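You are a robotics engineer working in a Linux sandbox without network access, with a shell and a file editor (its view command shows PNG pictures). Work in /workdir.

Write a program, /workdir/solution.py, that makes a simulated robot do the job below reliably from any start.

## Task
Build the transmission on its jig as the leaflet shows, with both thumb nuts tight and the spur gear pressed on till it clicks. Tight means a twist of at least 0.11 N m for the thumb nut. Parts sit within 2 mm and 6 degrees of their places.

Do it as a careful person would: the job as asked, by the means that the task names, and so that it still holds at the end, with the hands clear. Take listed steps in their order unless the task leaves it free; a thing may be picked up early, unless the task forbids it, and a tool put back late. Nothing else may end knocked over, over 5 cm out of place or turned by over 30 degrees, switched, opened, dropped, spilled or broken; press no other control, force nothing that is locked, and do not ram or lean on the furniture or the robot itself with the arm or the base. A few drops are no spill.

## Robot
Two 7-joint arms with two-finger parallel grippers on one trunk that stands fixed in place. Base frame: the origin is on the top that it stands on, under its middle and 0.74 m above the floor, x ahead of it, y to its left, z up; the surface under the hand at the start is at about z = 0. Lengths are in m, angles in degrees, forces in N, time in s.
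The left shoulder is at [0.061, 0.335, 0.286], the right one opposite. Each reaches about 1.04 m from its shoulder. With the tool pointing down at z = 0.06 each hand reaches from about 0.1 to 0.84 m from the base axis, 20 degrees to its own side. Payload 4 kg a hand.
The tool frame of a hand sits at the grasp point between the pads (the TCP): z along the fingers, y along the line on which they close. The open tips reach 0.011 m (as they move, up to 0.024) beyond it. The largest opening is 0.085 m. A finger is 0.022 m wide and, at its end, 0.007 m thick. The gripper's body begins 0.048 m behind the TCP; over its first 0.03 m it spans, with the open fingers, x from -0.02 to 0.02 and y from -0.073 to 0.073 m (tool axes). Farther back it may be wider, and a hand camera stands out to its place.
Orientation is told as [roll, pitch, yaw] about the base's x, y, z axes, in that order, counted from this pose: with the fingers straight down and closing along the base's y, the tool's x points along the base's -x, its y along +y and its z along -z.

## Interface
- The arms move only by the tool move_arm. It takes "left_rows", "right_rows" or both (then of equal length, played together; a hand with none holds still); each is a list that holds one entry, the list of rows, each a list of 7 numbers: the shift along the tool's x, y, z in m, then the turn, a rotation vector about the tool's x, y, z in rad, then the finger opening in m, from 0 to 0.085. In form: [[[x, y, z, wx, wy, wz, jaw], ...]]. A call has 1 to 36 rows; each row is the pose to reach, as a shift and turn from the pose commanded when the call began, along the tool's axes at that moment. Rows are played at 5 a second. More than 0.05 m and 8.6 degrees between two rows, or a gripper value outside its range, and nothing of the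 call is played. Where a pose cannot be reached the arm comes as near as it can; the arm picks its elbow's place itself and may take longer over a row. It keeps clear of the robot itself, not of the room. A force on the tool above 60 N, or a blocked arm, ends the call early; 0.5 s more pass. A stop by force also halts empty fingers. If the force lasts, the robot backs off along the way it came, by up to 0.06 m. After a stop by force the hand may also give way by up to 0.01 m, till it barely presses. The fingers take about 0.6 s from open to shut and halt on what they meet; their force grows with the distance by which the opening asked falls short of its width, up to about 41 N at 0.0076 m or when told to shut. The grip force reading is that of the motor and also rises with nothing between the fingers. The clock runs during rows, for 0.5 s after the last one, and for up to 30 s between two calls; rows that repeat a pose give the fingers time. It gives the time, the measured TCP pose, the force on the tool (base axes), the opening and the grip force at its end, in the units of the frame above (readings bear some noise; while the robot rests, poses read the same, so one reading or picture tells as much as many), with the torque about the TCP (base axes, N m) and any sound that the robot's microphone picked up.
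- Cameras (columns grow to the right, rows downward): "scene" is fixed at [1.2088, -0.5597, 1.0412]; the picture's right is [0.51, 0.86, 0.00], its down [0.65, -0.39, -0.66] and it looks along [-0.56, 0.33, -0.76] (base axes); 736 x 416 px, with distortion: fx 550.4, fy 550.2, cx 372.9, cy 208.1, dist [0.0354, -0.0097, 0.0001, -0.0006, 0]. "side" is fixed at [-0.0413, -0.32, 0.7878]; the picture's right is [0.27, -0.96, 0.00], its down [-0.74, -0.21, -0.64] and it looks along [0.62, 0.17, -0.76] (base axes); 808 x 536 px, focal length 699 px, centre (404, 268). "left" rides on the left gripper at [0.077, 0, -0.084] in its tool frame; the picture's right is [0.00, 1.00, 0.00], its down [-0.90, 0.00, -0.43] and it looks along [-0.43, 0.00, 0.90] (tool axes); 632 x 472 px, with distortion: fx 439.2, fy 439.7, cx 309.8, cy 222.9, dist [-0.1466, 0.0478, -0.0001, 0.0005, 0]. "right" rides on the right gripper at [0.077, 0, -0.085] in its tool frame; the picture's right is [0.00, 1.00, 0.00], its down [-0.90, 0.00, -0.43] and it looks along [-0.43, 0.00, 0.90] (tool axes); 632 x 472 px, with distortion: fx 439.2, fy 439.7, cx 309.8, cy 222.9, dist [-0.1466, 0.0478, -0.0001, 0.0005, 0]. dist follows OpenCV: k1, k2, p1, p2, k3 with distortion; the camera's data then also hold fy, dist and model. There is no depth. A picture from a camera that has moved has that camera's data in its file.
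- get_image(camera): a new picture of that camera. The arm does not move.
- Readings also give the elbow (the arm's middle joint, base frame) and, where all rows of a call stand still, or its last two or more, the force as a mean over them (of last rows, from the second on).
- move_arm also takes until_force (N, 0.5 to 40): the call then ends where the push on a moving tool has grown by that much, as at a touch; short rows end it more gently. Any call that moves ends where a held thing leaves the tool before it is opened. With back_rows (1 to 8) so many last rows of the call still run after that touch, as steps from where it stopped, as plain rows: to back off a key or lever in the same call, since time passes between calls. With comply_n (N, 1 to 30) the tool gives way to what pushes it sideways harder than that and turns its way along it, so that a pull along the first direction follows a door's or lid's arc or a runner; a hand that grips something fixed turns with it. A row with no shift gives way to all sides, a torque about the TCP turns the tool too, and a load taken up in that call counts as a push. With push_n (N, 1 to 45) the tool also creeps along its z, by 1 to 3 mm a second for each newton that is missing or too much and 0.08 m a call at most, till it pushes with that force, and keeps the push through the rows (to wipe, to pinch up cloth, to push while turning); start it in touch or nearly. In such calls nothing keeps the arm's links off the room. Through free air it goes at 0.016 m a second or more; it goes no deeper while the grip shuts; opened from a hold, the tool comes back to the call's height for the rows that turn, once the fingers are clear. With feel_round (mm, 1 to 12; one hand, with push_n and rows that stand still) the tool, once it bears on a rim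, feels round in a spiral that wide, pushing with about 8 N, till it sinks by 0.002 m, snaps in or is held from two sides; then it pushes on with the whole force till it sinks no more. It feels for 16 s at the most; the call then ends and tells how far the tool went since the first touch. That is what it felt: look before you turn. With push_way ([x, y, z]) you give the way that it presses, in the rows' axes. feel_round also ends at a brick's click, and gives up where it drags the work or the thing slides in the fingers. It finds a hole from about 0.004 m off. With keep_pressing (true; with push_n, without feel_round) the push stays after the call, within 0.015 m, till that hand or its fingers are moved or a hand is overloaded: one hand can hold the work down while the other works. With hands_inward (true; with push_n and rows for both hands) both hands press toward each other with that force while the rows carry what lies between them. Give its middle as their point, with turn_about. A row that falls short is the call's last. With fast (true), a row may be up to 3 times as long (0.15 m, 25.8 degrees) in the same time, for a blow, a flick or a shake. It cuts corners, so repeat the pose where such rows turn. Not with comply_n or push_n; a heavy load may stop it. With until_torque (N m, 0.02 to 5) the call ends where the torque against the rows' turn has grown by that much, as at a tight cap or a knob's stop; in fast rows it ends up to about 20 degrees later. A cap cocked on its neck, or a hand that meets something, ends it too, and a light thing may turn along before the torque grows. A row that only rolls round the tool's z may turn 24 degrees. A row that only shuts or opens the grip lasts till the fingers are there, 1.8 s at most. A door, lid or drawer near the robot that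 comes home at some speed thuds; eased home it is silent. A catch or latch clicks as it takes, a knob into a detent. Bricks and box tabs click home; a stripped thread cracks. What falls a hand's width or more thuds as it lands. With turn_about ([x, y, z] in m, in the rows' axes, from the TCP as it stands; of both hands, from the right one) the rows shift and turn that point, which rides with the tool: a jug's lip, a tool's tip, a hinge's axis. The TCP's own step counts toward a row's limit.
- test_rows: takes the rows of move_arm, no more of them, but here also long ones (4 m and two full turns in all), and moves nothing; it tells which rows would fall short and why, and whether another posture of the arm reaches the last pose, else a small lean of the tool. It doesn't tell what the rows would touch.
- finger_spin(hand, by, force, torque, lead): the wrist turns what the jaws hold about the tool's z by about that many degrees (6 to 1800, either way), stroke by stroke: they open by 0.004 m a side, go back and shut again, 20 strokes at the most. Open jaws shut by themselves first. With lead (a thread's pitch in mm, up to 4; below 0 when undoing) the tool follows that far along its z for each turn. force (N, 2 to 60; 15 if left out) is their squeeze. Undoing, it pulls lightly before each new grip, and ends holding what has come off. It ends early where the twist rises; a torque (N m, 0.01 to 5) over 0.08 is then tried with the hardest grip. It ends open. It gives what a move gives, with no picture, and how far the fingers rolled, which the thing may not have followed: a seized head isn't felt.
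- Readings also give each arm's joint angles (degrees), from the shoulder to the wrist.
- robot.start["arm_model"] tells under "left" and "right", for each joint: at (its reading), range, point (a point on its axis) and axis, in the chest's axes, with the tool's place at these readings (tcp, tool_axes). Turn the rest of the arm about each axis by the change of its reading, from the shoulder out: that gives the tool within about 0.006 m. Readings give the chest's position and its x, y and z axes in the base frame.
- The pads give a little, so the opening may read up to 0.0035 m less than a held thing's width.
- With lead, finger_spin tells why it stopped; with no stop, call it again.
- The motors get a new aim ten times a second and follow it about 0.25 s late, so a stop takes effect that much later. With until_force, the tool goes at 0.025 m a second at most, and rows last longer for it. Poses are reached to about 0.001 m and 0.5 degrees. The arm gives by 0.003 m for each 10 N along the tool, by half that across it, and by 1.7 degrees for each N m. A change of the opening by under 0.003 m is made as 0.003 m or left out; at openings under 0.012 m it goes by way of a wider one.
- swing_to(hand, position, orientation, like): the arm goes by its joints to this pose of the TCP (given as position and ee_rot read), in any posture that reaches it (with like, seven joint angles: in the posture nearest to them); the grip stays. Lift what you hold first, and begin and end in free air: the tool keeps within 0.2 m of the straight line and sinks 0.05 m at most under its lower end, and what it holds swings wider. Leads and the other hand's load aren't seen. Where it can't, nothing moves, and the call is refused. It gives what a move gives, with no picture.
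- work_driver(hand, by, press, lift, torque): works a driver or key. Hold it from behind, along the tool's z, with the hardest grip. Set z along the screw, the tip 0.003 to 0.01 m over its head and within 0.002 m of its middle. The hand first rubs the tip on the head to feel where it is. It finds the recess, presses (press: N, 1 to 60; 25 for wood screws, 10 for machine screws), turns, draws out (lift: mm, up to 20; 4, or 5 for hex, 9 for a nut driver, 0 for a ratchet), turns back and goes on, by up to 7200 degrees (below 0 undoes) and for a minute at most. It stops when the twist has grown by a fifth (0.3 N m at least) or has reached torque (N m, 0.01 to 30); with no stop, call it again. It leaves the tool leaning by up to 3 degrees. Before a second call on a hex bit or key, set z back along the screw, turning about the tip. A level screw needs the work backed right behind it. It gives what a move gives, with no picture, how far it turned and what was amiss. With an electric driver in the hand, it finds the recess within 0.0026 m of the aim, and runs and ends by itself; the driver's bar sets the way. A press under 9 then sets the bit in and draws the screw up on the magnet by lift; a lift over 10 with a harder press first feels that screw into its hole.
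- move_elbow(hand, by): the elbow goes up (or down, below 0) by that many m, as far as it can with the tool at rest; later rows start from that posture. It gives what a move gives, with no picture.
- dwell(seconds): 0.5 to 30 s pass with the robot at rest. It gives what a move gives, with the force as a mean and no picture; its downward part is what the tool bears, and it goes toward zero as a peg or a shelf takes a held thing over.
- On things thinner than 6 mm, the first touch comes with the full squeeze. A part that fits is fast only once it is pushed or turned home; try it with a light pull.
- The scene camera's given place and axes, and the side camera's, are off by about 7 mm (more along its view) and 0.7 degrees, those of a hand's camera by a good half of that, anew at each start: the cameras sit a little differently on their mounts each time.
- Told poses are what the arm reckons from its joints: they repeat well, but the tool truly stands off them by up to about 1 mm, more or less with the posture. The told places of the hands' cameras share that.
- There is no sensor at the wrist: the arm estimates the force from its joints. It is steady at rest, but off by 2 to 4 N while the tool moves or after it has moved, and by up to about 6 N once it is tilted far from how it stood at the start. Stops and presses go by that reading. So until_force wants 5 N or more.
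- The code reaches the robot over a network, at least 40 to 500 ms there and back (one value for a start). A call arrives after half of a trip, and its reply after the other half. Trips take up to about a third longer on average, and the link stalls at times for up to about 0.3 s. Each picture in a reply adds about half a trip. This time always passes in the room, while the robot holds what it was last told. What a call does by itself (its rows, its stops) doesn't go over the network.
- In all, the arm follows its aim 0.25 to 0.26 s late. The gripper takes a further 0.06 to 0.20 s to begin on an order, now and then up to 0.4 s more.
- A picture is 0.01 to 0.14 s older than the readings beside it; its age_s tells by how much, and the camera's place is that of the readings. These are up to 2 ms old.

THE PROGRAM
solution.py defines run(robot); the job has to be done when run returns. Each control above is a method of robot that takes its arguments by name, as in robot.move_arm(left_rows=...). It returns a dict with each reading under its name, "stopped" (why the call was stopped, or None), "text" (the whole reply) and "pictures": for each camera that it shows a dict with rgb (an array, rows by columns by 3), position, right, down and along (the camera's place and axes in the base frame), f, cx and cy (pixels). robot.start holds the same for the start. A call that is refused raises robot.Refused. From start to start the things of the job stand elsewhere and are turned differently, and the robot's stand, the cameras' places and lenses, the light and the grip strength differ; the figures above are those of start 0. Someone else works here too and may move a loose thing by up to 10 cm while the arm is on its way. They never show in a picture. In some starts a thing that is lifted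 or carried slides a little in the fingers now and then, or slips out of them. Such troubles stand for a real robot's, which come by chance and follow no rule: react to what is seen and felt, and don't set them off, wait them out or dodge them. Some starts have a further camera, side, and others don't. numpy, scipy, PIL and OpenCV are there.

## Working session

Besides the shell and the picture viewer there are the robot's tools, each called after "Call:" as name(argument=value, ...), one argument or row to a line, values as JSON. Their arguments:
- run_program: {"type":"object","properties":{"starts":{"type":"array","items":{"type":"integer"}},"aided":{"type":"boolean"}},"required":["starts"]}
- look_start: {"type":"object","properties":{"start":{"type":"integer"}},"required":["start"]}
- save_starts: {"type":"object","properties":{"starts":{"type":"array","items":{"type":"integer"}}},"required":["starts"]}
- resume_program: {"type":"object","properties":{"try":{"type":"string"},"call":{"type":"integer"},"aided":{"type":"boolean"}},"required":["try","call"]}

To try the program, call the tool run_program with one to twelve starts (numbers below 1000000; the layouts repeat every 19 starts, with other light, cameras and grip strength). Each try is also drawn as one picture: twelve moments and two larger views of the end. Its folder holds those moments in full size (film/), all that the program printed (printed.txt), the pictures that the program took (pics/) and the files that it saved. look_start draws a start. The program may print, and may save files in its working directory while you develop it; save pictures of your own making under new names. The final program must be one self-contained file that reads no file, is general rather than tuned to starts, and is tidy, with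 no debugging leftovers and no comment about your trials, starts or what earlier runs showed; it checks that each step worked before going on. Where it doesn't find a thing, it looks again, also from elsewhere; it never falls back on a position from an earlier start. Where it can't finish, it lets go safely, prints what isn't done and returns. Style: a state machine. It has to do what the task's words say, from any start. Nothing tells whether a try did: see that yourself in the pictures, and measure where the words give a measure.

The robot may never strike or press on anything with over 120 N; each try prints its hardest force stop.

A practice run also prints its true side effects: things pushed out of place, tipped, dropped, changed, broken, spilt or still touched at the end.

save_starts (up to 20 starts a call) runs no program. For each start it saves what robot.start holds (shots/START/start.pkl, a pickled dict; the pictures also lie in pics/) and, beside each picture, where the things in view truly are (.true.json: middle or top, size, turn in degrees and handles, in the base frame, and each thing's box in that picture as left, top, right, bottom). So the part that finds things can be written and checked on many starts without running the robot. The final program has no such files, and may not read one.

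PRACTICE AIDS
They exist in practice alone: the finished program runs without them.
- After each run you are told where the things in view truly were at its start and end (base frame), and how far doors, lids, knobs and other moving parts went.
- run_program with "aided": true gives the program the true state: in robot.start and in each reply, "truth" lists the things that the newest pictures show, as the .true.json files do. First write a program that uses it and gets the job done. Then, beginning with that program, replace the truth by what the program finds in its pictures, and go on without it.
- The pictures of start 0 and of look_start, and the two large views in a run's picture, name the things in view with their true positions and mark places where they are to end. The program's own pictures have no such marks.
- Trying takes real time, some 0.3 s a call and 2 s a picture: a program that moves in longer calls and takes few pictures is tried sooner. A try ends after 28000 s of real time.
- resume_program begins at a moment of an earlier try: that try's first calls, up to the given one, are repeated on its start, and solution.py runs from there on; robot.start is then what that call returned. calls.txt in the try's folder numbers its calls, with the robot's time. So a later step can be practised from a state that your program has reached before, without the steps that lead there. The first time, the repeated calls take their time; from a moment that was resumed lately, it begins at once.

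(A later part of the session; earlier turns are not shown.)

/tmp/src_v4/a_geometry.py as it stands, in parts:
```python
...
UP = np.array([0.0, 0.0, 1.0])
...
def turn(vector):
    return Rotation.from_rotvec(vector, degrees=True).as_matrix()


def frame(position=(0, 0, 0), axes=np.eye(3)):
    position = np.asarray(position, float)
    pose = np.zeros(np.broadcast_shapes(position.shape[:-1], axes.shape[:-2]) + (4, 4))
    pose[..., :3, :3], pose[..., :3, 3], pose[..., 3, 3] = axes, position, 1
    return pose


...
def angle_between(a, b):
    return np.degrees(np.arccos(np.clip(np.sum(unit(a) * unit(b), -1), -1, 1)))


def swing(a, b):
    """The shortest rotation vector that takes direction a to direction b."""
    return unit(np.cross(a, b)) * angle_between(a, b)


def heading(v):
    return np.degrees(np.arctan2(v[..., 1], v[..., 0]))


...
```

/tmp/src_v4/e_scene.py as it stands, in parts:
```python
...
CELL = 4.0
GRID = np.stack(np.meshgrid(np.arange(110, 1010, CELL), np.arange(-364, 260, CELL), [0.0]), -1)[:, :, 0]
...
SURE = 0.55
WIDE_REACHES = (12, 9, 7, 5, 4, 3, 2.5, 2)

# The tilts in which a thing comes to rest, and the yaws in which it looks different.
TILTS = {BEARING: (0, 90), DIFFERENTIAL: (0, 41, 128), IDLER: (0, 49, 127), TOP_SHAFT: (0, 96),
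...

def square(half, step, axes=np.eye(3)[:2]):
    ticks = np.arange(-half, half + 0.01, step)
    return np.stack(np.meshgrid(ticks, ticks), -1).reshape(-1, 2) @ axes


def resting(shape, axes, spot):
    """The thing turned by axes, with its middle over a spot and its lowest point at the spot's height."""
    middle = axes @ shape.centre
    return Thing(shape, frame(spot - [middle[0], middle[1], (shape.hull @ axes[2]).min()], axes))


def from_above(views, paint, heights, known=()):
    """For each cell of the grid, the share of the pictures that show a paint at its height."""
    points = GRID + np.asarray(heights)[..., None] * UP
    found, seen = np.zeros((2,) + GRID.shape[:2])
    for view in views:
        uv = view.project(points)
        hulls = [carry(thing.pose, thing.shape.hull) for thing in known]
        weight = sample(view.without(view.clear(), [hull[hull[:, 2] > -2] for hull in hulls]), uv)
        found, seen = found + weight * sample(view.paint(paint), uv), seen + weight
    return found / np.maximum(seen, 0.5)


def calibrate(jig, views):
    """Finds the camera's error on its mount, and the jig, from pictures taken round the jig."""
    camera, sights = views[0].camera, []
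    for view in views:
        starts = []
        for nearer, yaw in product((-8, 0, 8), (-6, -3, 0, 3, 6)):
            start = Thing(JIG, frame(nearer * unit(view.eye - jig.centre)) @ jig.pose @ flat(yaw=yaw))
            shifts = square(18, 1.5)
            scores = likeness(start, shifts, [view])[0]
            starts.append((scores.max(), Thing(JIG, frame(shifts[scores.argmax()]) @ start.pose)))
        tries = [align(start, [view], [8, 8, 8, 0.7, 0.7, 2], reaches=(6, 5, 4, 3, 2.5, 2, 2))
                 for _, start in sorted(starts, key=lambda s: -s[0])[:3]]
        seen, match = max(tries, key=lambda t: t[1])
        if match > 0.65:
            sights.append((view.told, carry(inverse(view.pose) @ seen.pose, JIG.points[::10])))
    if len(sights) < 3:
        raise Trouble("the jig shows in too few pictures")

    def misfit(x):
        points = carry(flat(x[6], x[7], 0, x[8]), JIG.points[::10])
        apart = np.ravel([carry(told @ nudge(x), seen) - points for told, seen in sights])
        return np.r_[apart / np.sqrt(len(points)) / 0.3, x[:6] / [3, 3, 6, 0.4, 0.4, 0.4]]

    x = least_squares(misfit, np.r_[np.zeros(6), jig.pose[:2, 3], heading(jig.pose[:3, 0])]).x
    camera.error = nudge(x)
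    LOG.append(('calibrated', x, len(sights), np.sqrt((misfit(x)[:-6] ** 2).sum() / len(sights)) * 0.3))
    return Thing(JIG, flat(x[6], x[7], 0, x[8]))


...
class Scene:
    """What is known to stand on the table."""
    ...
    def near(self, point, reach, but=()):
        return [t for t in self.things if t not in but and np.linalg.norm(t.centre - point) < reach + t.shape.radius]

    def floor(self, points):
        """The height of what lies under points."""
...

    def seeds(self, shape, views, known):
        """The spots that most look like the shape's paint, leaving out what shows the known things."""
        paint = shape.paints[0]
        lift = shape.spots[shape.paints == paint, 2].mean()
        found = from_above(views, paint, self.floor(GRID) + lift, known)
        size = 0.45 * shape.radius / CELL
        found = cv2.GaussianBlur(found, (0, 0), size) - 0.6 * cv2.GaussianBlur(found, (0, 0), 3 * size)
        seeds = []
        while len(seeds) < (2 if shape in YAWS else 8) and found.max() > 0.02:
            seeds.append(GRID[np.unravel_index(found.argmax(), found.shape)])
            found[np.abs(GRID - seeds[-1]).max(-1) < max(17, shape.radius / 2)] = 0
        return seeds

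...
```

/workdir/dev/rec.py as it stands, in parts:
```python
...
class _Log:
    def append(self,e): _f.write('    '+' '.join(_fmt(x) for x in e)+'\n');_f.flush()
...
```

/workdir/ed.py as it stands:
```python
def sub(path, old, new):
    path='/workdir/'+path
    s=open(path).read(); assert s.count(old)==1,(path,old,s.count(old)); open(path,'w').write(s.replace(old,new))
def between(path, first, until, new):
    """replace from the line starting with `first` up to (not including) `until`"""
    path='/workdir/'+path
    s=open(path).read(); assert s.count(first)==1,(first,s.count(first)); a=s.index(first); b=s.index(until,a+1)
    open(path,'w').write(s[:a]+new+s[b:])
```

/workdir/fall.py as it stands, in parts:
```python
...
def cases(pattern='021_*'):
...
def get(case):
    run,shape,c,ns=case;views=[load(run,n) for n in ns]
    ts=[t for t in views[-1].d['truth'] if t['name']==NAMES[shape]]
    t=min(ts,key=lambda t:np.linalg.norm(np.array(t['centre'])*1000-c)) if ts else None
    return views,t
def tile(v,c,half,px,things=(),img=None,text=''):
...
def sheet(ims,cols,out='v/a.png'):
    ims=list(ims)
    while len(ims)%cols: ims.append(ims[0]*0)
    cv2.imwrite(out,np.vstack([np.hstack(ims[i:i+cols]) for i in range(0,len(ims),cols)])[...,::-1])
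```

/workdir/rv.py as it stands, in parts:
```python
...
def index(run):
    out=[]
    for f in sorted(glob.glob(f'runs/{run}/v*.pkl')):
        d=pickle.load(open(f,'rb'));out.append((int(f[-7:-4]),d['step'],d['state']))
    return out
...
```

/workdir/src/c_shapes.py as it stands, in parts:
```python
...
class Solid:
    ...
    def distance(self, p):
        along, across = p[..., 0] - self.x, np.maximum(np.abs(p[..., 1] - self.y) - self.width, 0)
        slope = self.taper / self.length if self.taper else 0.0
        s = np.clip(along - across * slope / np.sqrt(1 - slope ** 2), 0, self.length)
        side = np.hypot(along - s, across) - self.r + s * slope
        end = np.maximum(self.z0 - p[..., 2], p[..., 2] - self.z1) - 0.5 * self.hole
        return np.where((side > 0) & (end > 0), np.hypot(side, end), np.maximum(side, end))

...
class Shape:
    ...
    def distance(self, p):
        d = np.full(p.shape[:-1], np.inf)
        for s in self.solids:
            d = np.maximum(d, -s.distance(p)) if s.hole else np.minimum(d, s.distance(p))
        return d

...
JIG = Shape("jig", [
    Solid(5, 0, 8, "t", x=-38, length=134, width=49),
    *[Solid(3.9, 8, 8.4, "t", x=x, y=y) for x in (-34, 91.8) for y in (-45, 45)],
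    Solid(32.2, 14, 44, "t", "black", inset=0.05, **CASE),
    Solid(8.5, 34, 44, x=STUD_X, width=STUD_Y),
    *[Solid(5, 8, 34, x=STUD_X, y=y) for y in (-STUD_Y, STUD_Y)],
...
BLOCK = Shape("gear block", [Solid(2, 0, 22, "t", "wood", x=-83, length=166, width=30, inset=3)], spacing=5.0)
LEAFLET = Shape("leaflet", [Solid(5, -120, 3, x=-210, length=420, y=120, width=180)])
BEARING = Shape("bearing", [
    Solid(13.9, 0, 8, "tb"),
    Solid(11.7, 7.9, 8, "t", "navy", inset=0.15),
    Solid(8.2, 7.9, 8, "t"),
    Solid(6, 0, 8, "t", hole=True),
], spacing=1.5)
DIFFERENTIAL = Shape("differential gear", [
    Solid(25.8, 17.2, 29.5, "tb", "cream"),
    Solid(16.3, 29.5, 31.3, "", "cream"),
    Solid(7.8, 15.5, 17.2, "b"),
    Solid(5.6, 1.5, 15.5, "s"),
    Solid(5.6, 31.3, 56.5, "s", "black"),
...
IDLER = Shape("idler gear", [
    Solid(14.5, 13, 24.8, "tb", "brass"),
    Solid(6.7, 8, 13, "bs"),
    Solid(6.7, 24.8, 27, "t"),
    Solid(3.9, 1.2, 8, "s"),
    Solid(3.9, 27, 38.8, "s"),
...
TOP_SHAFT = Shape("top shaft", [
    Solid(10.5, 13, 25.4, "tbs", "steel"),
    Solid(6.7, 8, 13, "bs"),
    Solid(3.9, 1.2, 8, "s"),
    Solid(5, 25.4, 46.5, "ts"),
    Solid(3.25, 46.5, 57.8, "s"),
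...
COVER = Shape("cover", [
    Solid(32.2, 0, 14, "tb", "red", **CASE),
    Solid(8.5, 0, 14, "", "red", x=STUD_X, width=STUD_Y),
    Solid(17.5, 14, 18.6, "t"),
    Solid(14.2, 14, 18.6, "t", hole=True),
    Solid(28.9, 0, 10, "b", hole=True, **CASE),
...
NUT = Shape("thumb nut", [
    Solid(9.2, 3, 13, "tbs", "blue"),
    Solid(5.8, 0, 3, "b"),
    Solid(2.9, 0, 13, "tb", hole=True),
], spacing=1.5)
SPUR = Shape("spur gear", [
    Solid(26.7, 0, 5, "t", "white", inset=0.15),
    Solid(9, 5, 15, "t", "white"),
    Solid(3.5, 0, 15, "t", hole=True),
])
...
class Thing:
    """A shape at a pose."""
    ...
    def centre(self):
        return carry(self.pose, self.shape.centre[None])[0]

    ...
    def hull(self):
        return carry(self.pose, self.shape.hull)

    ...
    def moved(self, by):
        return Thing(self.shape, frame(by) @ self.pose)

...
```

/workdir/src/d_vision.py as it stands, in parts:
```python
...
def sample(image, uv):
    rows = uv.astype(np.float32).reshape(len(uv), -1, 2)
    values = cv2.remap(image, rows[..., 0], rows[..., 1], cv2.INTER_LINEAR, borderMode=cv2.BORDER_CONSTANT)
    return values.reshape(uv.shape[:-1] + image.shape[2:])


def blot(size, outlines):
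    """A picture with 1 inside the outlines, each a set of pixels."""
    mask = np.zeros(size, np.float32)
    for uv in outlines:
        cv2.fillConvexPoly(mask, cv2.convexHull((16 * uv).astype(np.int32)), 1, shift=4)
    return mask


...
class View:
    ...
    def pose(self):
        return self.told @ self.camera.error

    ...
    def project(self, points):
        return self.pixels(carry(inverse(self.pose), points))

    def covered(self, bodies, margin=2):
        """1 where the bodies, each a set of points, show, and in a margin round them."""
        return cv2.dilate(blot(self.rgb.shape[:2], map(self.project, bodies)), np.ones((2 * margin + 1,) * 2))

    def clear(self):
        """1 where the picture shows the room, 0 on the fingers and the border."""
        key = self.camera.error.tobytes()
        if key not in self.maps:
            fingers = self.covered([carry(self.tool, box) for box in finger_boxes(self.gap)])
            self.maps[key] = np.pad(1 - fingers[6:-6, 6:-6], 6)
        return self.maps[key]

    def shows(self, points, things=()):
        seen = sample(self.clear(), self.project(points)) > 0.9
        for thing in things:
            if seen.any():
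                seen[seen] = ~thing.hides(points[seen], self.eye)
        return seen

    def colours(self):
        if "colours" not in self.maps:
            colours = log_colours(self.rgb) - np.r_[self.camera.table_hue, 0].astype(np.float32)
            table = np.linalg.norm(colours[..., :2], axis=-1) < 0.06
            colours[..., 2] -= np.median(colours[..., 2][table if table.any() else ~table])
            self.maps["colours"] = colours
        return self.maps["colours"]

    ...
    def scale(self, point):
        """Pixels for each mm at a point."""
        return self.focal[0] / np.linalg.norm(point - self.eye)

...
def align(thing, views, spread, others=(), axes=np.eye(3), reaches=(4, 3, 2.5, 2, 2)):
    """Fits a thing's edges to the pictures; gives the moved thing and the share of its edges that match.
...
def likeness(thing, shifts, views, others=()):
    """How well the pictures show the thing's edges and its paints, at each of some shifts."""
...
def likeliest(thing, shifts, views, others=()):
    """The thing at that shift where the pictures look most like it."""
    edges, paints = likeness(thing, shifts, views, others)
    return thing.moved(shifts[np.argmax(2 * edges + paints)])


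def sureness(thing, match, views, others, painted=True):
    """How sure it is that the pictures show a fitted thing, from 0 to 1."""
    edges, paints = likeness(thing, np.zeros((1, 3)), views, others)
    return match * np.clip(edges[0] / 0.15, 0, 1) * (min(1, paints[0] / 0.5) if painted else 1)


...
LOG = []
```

```bash
cd /workdir && python3 - <<'EOF'
from ed import *
between('src/e_scene.py','# The tilts in which a thing comes to rest','def square(','''# The tilts in which a part lies still on a level top, and the yaws in which a large thing looks different.
RESTS = {BEARING: (0, 90), DIFFERENTIAL: (0, 40.5, 90, 126), IDLER: (0, 49, 90, 127), TOP_SHAFT: (0, 90),
         COVER: (0,), NUT: (0, 90, 180), SPUR: (0, 180)}
YAWS = {JIG: range(0, 360, 10), COVER: range(0, 360, 10), BLOCK: range(0, 180, 6)}
PALE = (TOP_SHAFT, SPUR, DIFFERENTIAL)


''')
between('src/e_scene.py','def from_above(','def calibrate(','''def attitude(yaw, tilt, spin=0):
    return turn(UP * yaw) @ turn([0, tilt, 0]) @ turn(UP * spin)


def attitudes(shape):
    """The axes of a shape for all the ways in which it can lie."""
    step = 20 if shape is COVER else 12
    return [attitude(yaw, tilt, spin) for tilt in range(0, 97 if shape is BEARING else 181, step)
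            for yaw in np.linspace(0, 360, int(360 * np.sin(np.radians(tilt)) / step) + 1, endpoint=False)
            for spin in (range(0, 360, step) if shape is COVER else [0])]


def tilted(thing, tilt=None):
    """The thing turned about its middle to a tilt; a round one also gets its y axis level."""
    axes, shape = thing.pose[:3, :3], thing.shape
    axis = -axes[:, 2] if shape is BEARING and thing.tilt > 90 else axes[:, 2]
    turned = attitude(heading(axis), angle_between(axis, UP) if tilt is None else tilt)
    if shape is COVER:
        turned = turn(swing(axis, turned[:, 2])) @ axes
    return Thing(shape, frame(thing.centre - turned @ shape.centre, turned))


def bodies_of(things):
    return [body for thing in things for body in thing.bodies]


def from_above(views, paint, heights, known=()):
    """For each cell of the grid, the share of the pictures that show a paint at its height."""
    points = GRID + np.asarray(heights)[..., None] * UP
    found, seen = np.zeros((2,) + GRID.shape[:2])
    for view in views:
        uv = view.project(points)
        weight = sample(view.clear() * (1 - view.covered(bodies_of(known), 3)), uv)
        found, seen = found + weight * sample(view.paint(paint), uv), seen + weight
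    return found / np.maximum(seen, 0.5)


def peaks(found, shape, count):
    """The spots of the grid round which most is found, in patches of the shape's size."""
    size, spots = 0.45 * shape.radius / CELL, []
    found = cv2.GaussianBlur(found, (0, 0), size) - 0.6 * cv2.GaussianBlur(found, (0, 0), 3 * size)
    while len(spots) < count and found.max() > 0.02:
        spots.append(GRID[np.unravel_index(found.argmax(), found.shape)])
        found[np.abs(GRID - spots[-1]).max(-1) < max(17, shape.radius / 2)] = 0
    return spots


def outline_fits(shape, views, clues, centre, reach, options):
    """The shape in each of some attitudes, placed near a centre so that its outline takes in most clues; best first."""
    cell, own = shape.radius / 20, 26
    ticks, half = np.arange(-reach, reach + 0.01, max(1, cell)), int(own + 1.8 * reach / cell)
    centres = centre + np.stack(np.meshgrid(ticks, ticks, ticks), -1).reshape(len(ticks) ** 2, -1, 3)
    patches, fits = [], []
    for view, image in zip(views, clues):
        shrink, uv = view.scale(centre) * cell, view.project(centre[None])[0]
        grid = uv + shrink * np.stack(np.meshgrid(*[np.arange(-half, half + 1)] * 2), -1)
        patch = sample(cv2.GaussianBlur(image, (0, 0), shrink / 2), grid)
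        patches.append((view, uv, shrink, patch, (view.project(centres) - uv) / shrink + half - own))
    for axes in options:
        thing = Thing(shape, frame(centre - axes @ shape.centre, axes))
        scores = -1e4 * (centres[..., 2] + thing.hull[:, 2].min() - centre[2] < -2.5)
        for view, uv, shrink, patch, places in patches:
            outline = blot((2 * own + 1,) * 2, [(view.project(body) - uv) / shrink + own for body in thing.bodies])
            scores += sample(cv2.matchTemplate(patch, outline, cv2.TM_CCORR), places)
        fits.append((scores.max(), thing.moved(centres.reshape(-1, 3)[scores.argmax()] - centre)))
    return [thing for _, thing in sorted(fits, key=lambda fit: -fit[0])]


''')
s=open('src/e_scene.py').read()
s=s[:s.index('    def seeds(self')]+'''    def alike(self, shape):
        """The known things whose paint may be taken for the shape's."""
        return [t for t in self.things if t.shape in (LEAFLET, shape) or shape in PALE]

    def painted(self, shape, views, known):
        """For each cell of the grid, how much of the shape's paint shows there beside the known things."""
        paint = shape.paints[0]
        return from_above(views, paint, self.floor(GRID) + shape.spots[shape.paints == paint, 2].mean(), known)

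    def settle(self, thing, views, but=(), painted=True):
        """Fits a resting thing to the pictures; gives it and how sure that is."""
        others = self.near(thing.centre, 80, but)
        large = thing.shape in YAWS
        spread = [6, 6, 0.2, 0.15, 0.15, 6 if large or thing.tilt > 3 else 0.01]
        thing, match = align(thing, views, spread, others, reaches=WIDE_REACHES if large else (5, 4, 3, 2.5, 2, 2))
        return thing, sureness(thing, match, views, others, painted)

    def guesses(self, shape, seed, views):
        """The likeliest upright pose round a seed for each level and yaw, with its score."""
        shifts = square(max(12, shape.radius // 4), 1.5 if shape.radius < 40 else 3)
        others = self.near(seed, 80)
        levels = self.floor(seed + shifts)
        for level, yaw in product(np.unique(levels), YAWS.get(shape, [0])):
            if np.mean(levels == level) > 0.08:
                thing = resting(shape, turn(UP * yaw), seed + level * UP)
                edges, paints = likeness(thing, shifts, views, others)
                scores = (2 * edges + paints) - (levels != level)
                yield scores.max(), thing.moved(shifts[scores.argmax()])

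    def free(self, thing):
        """Whether a thing stands in no known thing's place."""
        return not any(t.distance(thing.hull).min() < -3
                       or t.shape is thing.shape and np.linalg.norm(t.centre - thing.centre) < 8 for t in self.things)

    def find(self, shape, views):
        """Looks for the upright shape on the bare table, then beside the known things, then on them."""
        spots, count = GRID[::5, ::5].reshape(-1, 3), 2 if shape in YAWS else 8
        best = None, 0.0
        for seeds in (peaks(self.painted(shape, views, self.things), shape, count),
                      peaks(self.painted(shape, views, [t for t in self.things if t.shape is LEAFLET]), shape, count),
                      [] if shape in YAWS else spots[self.floor(spots) > 0]):
            guesses = []
            for seed in seeds if best[1] < SURE else ():
                showing = [v for v in views if v.shows(np.array([seed + shape.centre[2] * UP]))[0]]
                showing.sort(key=lambda v: -v.scale(seed))
                guesses += [(*guess, showing[:5]) for guess in self.guesses(shape, seed, showing[:4])]
            for _, guess, showing in sorted(guesses, key=lambda g: -g[0])[:4]:
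                thing, sure = self.settle(guess, showing)
                if sure > best[1] and self.free(thing):
                    best = thing, sure
        return best

    def clues(self, shape, view):
        """For each pixel, from -1 to 1, whether it shows something that is not known and may be the shape."""
        strange = np.clip(np.linalg.norm(view.colours()[..., :2], axis=-1) / 0.025 - 3.2, -1, 1)
        strange = np.minimum(strange, 1 - 1.1 * view.covered(bodies_of(self.things), 3))
        own = view.paint(shape.paints[0]) * (1 - view.covered(bodies_of(self.alike(shape)), 3))
        return np.where(own + view.maps.get("new", 0) > 0, 1, strange) * view.clear()

    def poses(self, shape, views, clues, spot):
        """The poses near a spot that fit the pictures; each comes with how likely it is that a part lies so."""
        others, shifts, starts = self.near(spot, 110), np.array(list(product(np.arange(-1.6, 1.7, 0.8), repeat=3))), []
        for thing in outline_fits(shape, views, clues, spot, 24, attitudes(shape)):
            alike = np.s_[:3, ::2] if shape is COVER else np.s_[:3, 2:3]
            if len(starts) < 5 and all(angle_between(thing.pose[alike].T, s.pose[alike].T).max() > 30 for s in starts):
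                starts.append(thing)
        for start in starts:
            turns = turn(list(product(*[(-10, -5, 0, 5, 10)] * 2, (-10, -5, 0, 5, 10) if shape is COVER else [0])))
            finer = outline_fits(shape, views, clues, start.centre, shape.radius / 5, start.pose[:3, :3] @ turns)
            finer = [likeliest(thing, shifts, views, others) for thing in finer[:8]]
            guess = max(finer, key=lambda thing: likeness(thing, np.zeros((1, 3)), views, others)[0][0])
            thing = tilted(align(guess, views, [5, 5, 5, 10, 10, 10 if shape is COVER else 0.01], others,
                                 guess.pose[:3, :3], (9, 7, 5, 4, 3, 2.5, 2, 2))[0])
            low = thing.hull[:, 2].min()
            gap = min([low] + [other.distance(thing.hull).min() for other in others])
            yield thing, -0.1 * max(0, abs(gap) - 1.2)
            tilt = min(RESTS[shape], key=lambda rest: abs(rest - thing.tilt))
            level = min(self.floor(thing.hull), key=lambda height: abs(height - low))
            if abs(tilt - thing.tilt) < 15 and abs(level - low) < 6:
                still = resting(shape, tilted(thing, tilt).pose[:3, :3], thing.centre * [1, 1, 0] + level * UP)
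                yield self.settle(still, views)[0], 0.2

    def study(self, shape, views, spot):
        """Looks for a shape that may lie any way up near a spot; gives it and how sure it is."""
        clues, others = [self.clues(shape, view) for view in views], self.near(spot, 110)
        best = -np.inf, None, 0.0
        for thing, likely in self.poses(shape, views, clues, spot):
            sure = sureness(thing, align(thing, views, np.full(6, 0.01), others, reaches=(2, 2))[1], views, others)
            inside = np.concatenate([image[view.covered(thing.bodies, 0) > 0] for view, image in zip(views, clues)])
            filled = inside.sum() / max(1, len(inside))
            score = sure + filled + likely + likeness(thing, np.zeros((1, 3)), views, others)[0][0]
            LOG.append(("pose", thing.centre, thing.tilt, sure, filled, likely, score))
            if score > best[0] and self.free(thing):
                best = score, thing, sure * np.clip(filled / 0.2, 0, 1)
        return best[1:]
'''
open('src/e_scene.py','w').write(s)
EOF
cat > t_study.py <<'EOF'
from fall import *
import sys,time
from multiprocessing import Pool
cv2.setNumThreads(1)
C=cases()
def one(k):
    rng=np.random.default_rng(k)
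    views,t=get(C[k]);c=np.array(t['centre'])*1000;shape=C[k][1];t0=time.time();core.LOG.clear()
    sc=Scene();sc.things=views[0].things
    s,sure=sc.study(shape,views,np.r_[c[:2]+rng.uniform(-8,8,2),max(15,c[2]-10)])
    if s is None: return f'{k} {shape.name} none',[]
    L=sorted(core.LOG,key=lambda l:-l[-1]);alt=[l for l in L if abs(l[2]-s.tilt)>2.5][:1]
    tt=min(t['tilt'],180-t['tilt'] if shape is BEARING else 999)
    txt=' '.join(map(str,[k,shape.name[:5],'t',tt,'got %.1f'%s.tilt,s.centre-c,'%.2f f%.2f l%.2f =%.2f'%L[0][3:],'| alt',*['%.0f %.2f f%.2f l%.2f =%.2f'%l[2:] for l in alt],'%.0fs'%(time.time()-t0),'  <<<' if abs(s.tilt-tt)>3 or np.linalg.norm(s.centre-c)>2.3 else '']))
    return txt,[tile(v,s.centre,shape.radius*1.3+8,240,[s],text=str(k)) for v in views]
if __name__=='__main__':
    ks=[int(a) for a in sys.argv[1:]] or [k for k in range(len(C)) if k not in (4,5,6,7,8,9,10,11,12,53,59)]
    ims=[]
    for txt,im in Pool(2).imap(one,ks): print(txt,flush=True);ims+=im
    if len(ks)<13: sheet(ims,6)
EOF
export OMP_NUM_THREADS=1 OPENBLAS_NUM_THREADS=1; python3 build.py && time python3 t_study.py 2>&1 | cut -c1-150 | head -70
```

```text
1581 lines
0 beari t 0 got 0.0 [0.1 0.3 0.1] 0.96 f0.47 l0.20 =2.50 | alt 10 0.81 f0.46 l-0.00 =2.10 2s 
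1 diffe t 40 got 40.5 [0.8 0.3 0.6] 0.72 f0.94 l0.20 =2.58 | alt 0 0.45 f0.84 l0.20 =1.83 2s 
2 idler t 49 got 49.0 [-0.   0.5  0.6] 0.77 f0.96 l0.20 =2.41 | alt 127 0.62 f0.91 l0.20 =2.09 3s 
3 beari t 0 got 0.0 [-0.4 -1.8  0.1] 0.93 f0.50 l0.20 =2.43 | alt 16 0.62 f0.49 l-0.10 =1.75 3s 
13 beari t 0 got 0.0 [0.1 0.1 0.1] 0.91 f0.60 l0.20 =2.50 | alt 21 0.58 f0.61 l-0.15 =1.74 2s 
14 diffe t 40 got 40.6 [ 0.3 -0.3  0.7] 0.73 f0.97 l0.20 =2.55 | alt 0 0.46 f0.76 l0.20 =1.62 2s 
15 idler t 49 got 49.0 [0.3 0.5 0.6] 0.73 f0.98 l0.20 =2.45 | alt 127 0.58 f0.95 l0.20 =2.21 3s 
16 top s t 90 got 90.0 [-0.2 -0.2  0.5] 0.75 f0.88 l0.20 =2.13 | alt 104 0.51 f0.70 l-0.11 =1.32 2s 
17 cover t 176 got 175.7 [ 0.2 -0.1 -0.2] 0.91 f0.69 l-0.00 =2.41 | alt 4 0.59 f0.69 l-0.00 =1.79 11s 
18 thumb t 0 got 0.0 [-0.6  0.3 -0.5] 0.97 f1.00 l0.20 =3.07 | alt 178 0.70 f1.00 l-0.14 =2.31 2s 
19 beari t 0 got 0.0 [ 0.5  0.3 -0. ] 0.96 f0.57 l0.20 =2.64 | alt 19 0.61 f0.56 l-0.23 =1.77 2s 
20 diffe t 126 got 126.0 [ 0.5 -0.4  0.1] 0.75 f0.98 l0.20 =2.49 | alt 54 0.67 f0.84 l-0.00 =1.98 3s 
21 idler t 127 got 127.0 [-0.8 -0.3  0.5] 0.77 f0.97 l0.20 =2.39 | alt 52 0.65 f0.92 l-0.00 =1.89 2s 
22 top s t 90 got 90.0 [-0.5  0.   1.4] 0.74 f0.74 l0.20 =1.98 | alt 54 0.55 f0.55 l-0.05 =1.27 3s 
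23 cover t 6 got 6.4 [-0.2  0.3 -0.6] 0.89 f0.97 l-0.00 =2.68 | alt 0 0.44 f0.95 l0.20 =2.13 9s 
24 thumb t 160 got 0.0 [-0.6  8.4 -3.6] 0.79 f0.96 l0.20 =2.80 | alt 180 0.88 f0.97 l0.20 =2.80 2s   <<<
25 thumb t 160 got 180.0 [-0.5  8.4 -3.5] 0.91 f0.98 l0.20 =2.86 | alt 0 0.76 f0.94 l0.20 =2.74 3s   <<<
26 beari t 0 got 20.9 [ 1.6 -0.3  1.9] 0.61 f0.21 l-0.11 =1.51 | alt 28 0.48 f0.22 l-0.00 =1.40 4s   <<<
27 diffe t 0 got 0.1 [ 1.1  0.2 -0. ] 0.75 f0.99 l0.20 =2.50 | alt 22 0.46 f0.94 l-0.12 =1.59 2s 
28 idler t 90 got 90.2 [ 2.2 -0.4  1.3] 0.80 f0.95 l-0.06 =2.10 | alt 49 0.51 f0.79 l0.20 =1.65 3s   <<<
29 beari t 0 got 0.0 [-0.6 -0.6  0. ] 0.95 f0.64 l0.20 =2.65 | alt 4 0.93 f0.65 l-0.00 =2.43 3s 
30 diffe t 23 got 24.2 [ 0.2 -0.5  0.8] 0.79 f0.46 l-0.00 =1.88 | alt 40 0.51 f0.48 l0.20 =1.49 4s 
31 idler t 90 got 90.0 [-0.2  0.2  0.5] 0.74 f0.84 l0.20 =2.22 | alt 127 0.36 f0.70 l0.20 =1.38 3s 
32 top s t 90 got 90.0 [ 0.1 -0.7  0.5] 0.74 f0.93 l0.20 =2.21 | alt 110 0.49 f0.64 l-0.00 =1.34 3s 
33 cover t 0 got 0.0 [ 0.5 -0.7 -0.8] 0.88 f0.97 l0.20 =2.87 | alt 179 0.49 f0.97 l-0.37 =1.53 9s 
34 thumb t 0 got 0.0 [-0.2 -0.4 -0.5] 0.96 f0.77 l0.20 =2.81 | alt 179 0.69 f0.77 l-0.16 =2.01 3s 
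35 thumb t 0 got 0.0 [-0.1 -0.2 -0.5] 0.95 f0.71 l0.20 =2.72 | alt 179 0.64 f0.70 l-0.14 =1.92 2s 
36 beari t 0 got 0.0 [ 0.4 -0.3  0. ] 0.93 f0.44 l0.20 =2.46 | alt 11 0.73 f0.46 l-0.07 =1.94 2s 
37 diffe t 126 got 126.0 [ 0.  -0.4  0.1] 0.75 f0.84 l0.20 =2.41 | alt 54 0.70 f0.79 l-0.00 =2.00 3s 
38 idler t 127 got 127.0 [-0.2  0.   0.5] 0.77 f0.98 l0.20 =2.47 | alt 49 0.55 f0.95 l0.20 =2.06 2s 
39 top s t 0 got 0.0 [-0.3 -0.4 -0.4] 0.70 f0.64 l0.20 =2.01 | alt 25 0.45 f0.45 l-0.05 =1.13 3s 
40 beari t 0 got 0.0 [-0.6  0.1  0.1] 0.98 f0.41 l0.20 =2.51 | alt 5 0.94 f0.44 l-0.00 =2.28 1s 
41 diffe t 0 got 0.1 [-0.3 -0.2 -0.1] 0.77 f0.99 l0.20 =2.54 | alt 40 0.54 f0.95 l0.20 =1.92 2s 
42 idler t 90 got 89.9 [ 0.  -0.3 -0.4] 0.82 f0.95 l0.20 =2.44 | alt 127 0.50 f0.75 l0.20 =1.61 3s 
43 top s t 90 got 90.0 [-0.2  0.3  0.8] 0.78 f0.18 l0.20 =1.45 | alt 108 0.36 f0.08 l-0.17 =0.38 4s 
44 cover t 0 got 0.0 [-0.5 -0.4 -0.7] 0.91 f0.98 l0.20 =2.91 | alt 177 0.38 f0.94 l-0.17 =1.61 9s 
45 thumb t 0 got 0.0 [-0.7  0.2 -0.5] 0.97 f1.00 l0.20 =3.05 | alt 178 0.73 f1.00 l-0.19 =2.25 2s 
46 thumb t 90 got 90.0 [-0.6 -0.8 -0.7] 0.84 f0.99 l0.20 =2.64 | alt 154 0.68 f0.83 l-0.04 =1.94 2s 
47 beari t 52 got 53.7 [-0.6 -0.2  1.6] 0.92 f0.43 l-0.00 =2.08 | alt 50 0.51 f0.39 l-0.08 =1.38 3s 
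48 diffe t 40 got 40.6 [-0.2  0.2  0.8] 0.70 f0.97 l0.20 =2.46 | alt 126 0.37 f0.87 l0.20 =1.59 2s 
49 idler t 49 got 49.0 [-0.1 -0.2  0.6] 0.67 f0.97 l0.20 =2.25 | alt 127 0.61 f0.93 l0.20 =2.07 2s 
50 top s t 90 got 90.0 [-0.1 -0.2  0.5] 0.62 f0.88 l0.20 =2.00 | alt 74 0.48 f0.77 l-0.10 =1.40 3s 
51 cover t 9 got 9.6 [ 0.3  0.3 -0.3] 0.58 f0.99 l-0.00 =2.25 | alt 0 0.39 f0.93 l0.20 =1.93 10s 
52 beari t 51 got 52.8 [-0.7 -0.1  1.7] 0.87 f0.51 l-0.00 =2.04 | alt 90 0.37 f0.52 l0.20 =1.27 3s 
54 beari t 0 got 0.0 [ 1.  -0.5  0. ] 0.93 f0.47 l0.20 =2.46 | alt 36 0.56 f0.42 l-0.26 =1.37 4s 
55 diffe t 0 got 0.1 [ 0.9 -1.1  0. ] 0.70 f0.38 l0.20 =1.87 | alt 40 0.48 f0.43 l0.20 =1.33 5s 
56 idler t 49 got 49.0 [ 1.5 -1.6  0.6] 0.76 f0.96 l0.20 =2.45 | alt 127 0.57 f0.93 l0.20 =2.14 2s 
57 top s t 90 got 90.0 [ 0.5 -0.4  0.4] 0.80 f0.85 l0.20 =2.16 | alt 93 0.73 f0.82 l-0.02 =1.81 2s 
58 cover t 43 got 43.5 [ 1.  -0.9  0.8] 0.93 f0.98 l-0.00 =2.63 | alt 137 0.61 f0.98 l-0.00 =2.07 12s 
60 beari t 0 got 0.0 [0.6 0.5 0. ] 0.94 f0.54 l0.20 =2.55 | alt 13 0.72 f0.53 l-0.05 =2.03 3s 
61 diffe t 40 got 40.5 [-0.4  0.9  0.7] 0.78 f0.77 l0.20 =2.39 | alt 126 0.44 f0.71 l0.20 =1.64 3s 
62 idler t 49 got 49.0 [-0.1  1.2  0.6] 0.77 f0.99 l0.20 =2.49 | alt 127 0.59 f0.96 l0.20 =2.18 4s 
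real	1m34.048s
user	3m4.058s
sys	0m0.773s
```

```bash
cd /workdir && python3 - <<'EOF'
from ed import *
between('src/e_scene.py','            finer = [likeliest(thing','    def study(','''            finer = [likeliest(thing, shifts, views, others) for thing in finer[:8]]
            finer.sort(key=lambda thing: -likeness(thing, np.zeros((1, 3)), views, others)[0][0])
            fits = [align(guess, views, [5, 5, 5, 10, 10, 10 if shape is COVER else 0.01], others,
                          guess.pose[:3, :3], (9, 7, 5, 4, 3, 2.5, 2, 2)) for guess in finer[:3]]
            thing = tilted(max(fits, key=lambda fit: fit[1])[0])
            low = thing.hull[:, 2].min()
            gap = min([low] + [other.distance(thing.hull).min() for other in others])
            yield thing, -0.1 * max(0, abs(gap) - 1.2)
            tilt = min(RESTS[shape], key=lambda rest: abs(rest - thing.tilt))
            level = min(self.floor(thing.hull), key=lambda height: abs(height - low))
            still = resting(shape, tilted(thing, tilt).pose[:3, :3], thing.centre * [1, 1, 0] + level * UP)
            yield self.settle(still, views)[0], 0.2 - 0.1 * max(0, abs(still.centre[2] - thing.centre[2]) - 1.2)

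''')
EOF
export OMP_NUM_THREADS=1 OPENBLAS_NUM_THREADS=1; python3 build.py && time python3 t_study.py 24 25 18 45 26 28 51 43 2>&1 | cut -c1-150 | head -70
```

```text
1581 lines
24 thumb t 160 got 180.0 [-0.6  8.2 -3.5] 0.89 f0.98 l0.20 =2.82 | alt 0 0.79 f0.96 l0.14 =2.75 3s   <<<
25 thumb t 160 got 180.0 [-0.6  8.4 -3.5] 0.91 f0.98 l0.20 =2.85 | alt 0 0.76 f0.94 l0.02 =2.57 4s   <<<
18 thumb t 0 got 0.0 [-0.6  0.3 -0.5] 0.96 f1.00 l0.20 =3.07 | alt 178 0.70 f1.00 l-0.14 =2.31 2s 
45 thumb t 0 got 0.0 [-0.7  0.2 -0.5] 0.97 f1.00 l0.20 =3.05 | alt 178 0.73 f1.00 l-0.19 =2.25 2s 
26 beari t 0 got 0.0 [ 1.5 -0.3  0.2] 0.79 f0.20 l0.15 =2.02 | alt 21 0.61 f0.21 l-0.11 =1.51 7s 
28 idler t 90 got 90.0 [ 2.1 -0.4  1.2] 0.79 f0.95 l-0.05 =2.09 | alt 39 0.54 f0.80 l-0.00 =1.49 4s   <<<
51 cover t 9 got 9.6 [ 0.3  0.3 -0.3] 0.58 f0.99 l-0.00 =2.25 | alt 167 0.30 f0.97 l-0.00 =1.71 14s 
43 top s t 90 got 90.0 [-0.2  0.3  0.8] 0.78 f0.18 l0.20 =1.45 | alt 108 0.36 f0.08 l-0.17 =0.38 7s 
real	0m24.957s
user	0m43.742s
sys	0m0.235s
```

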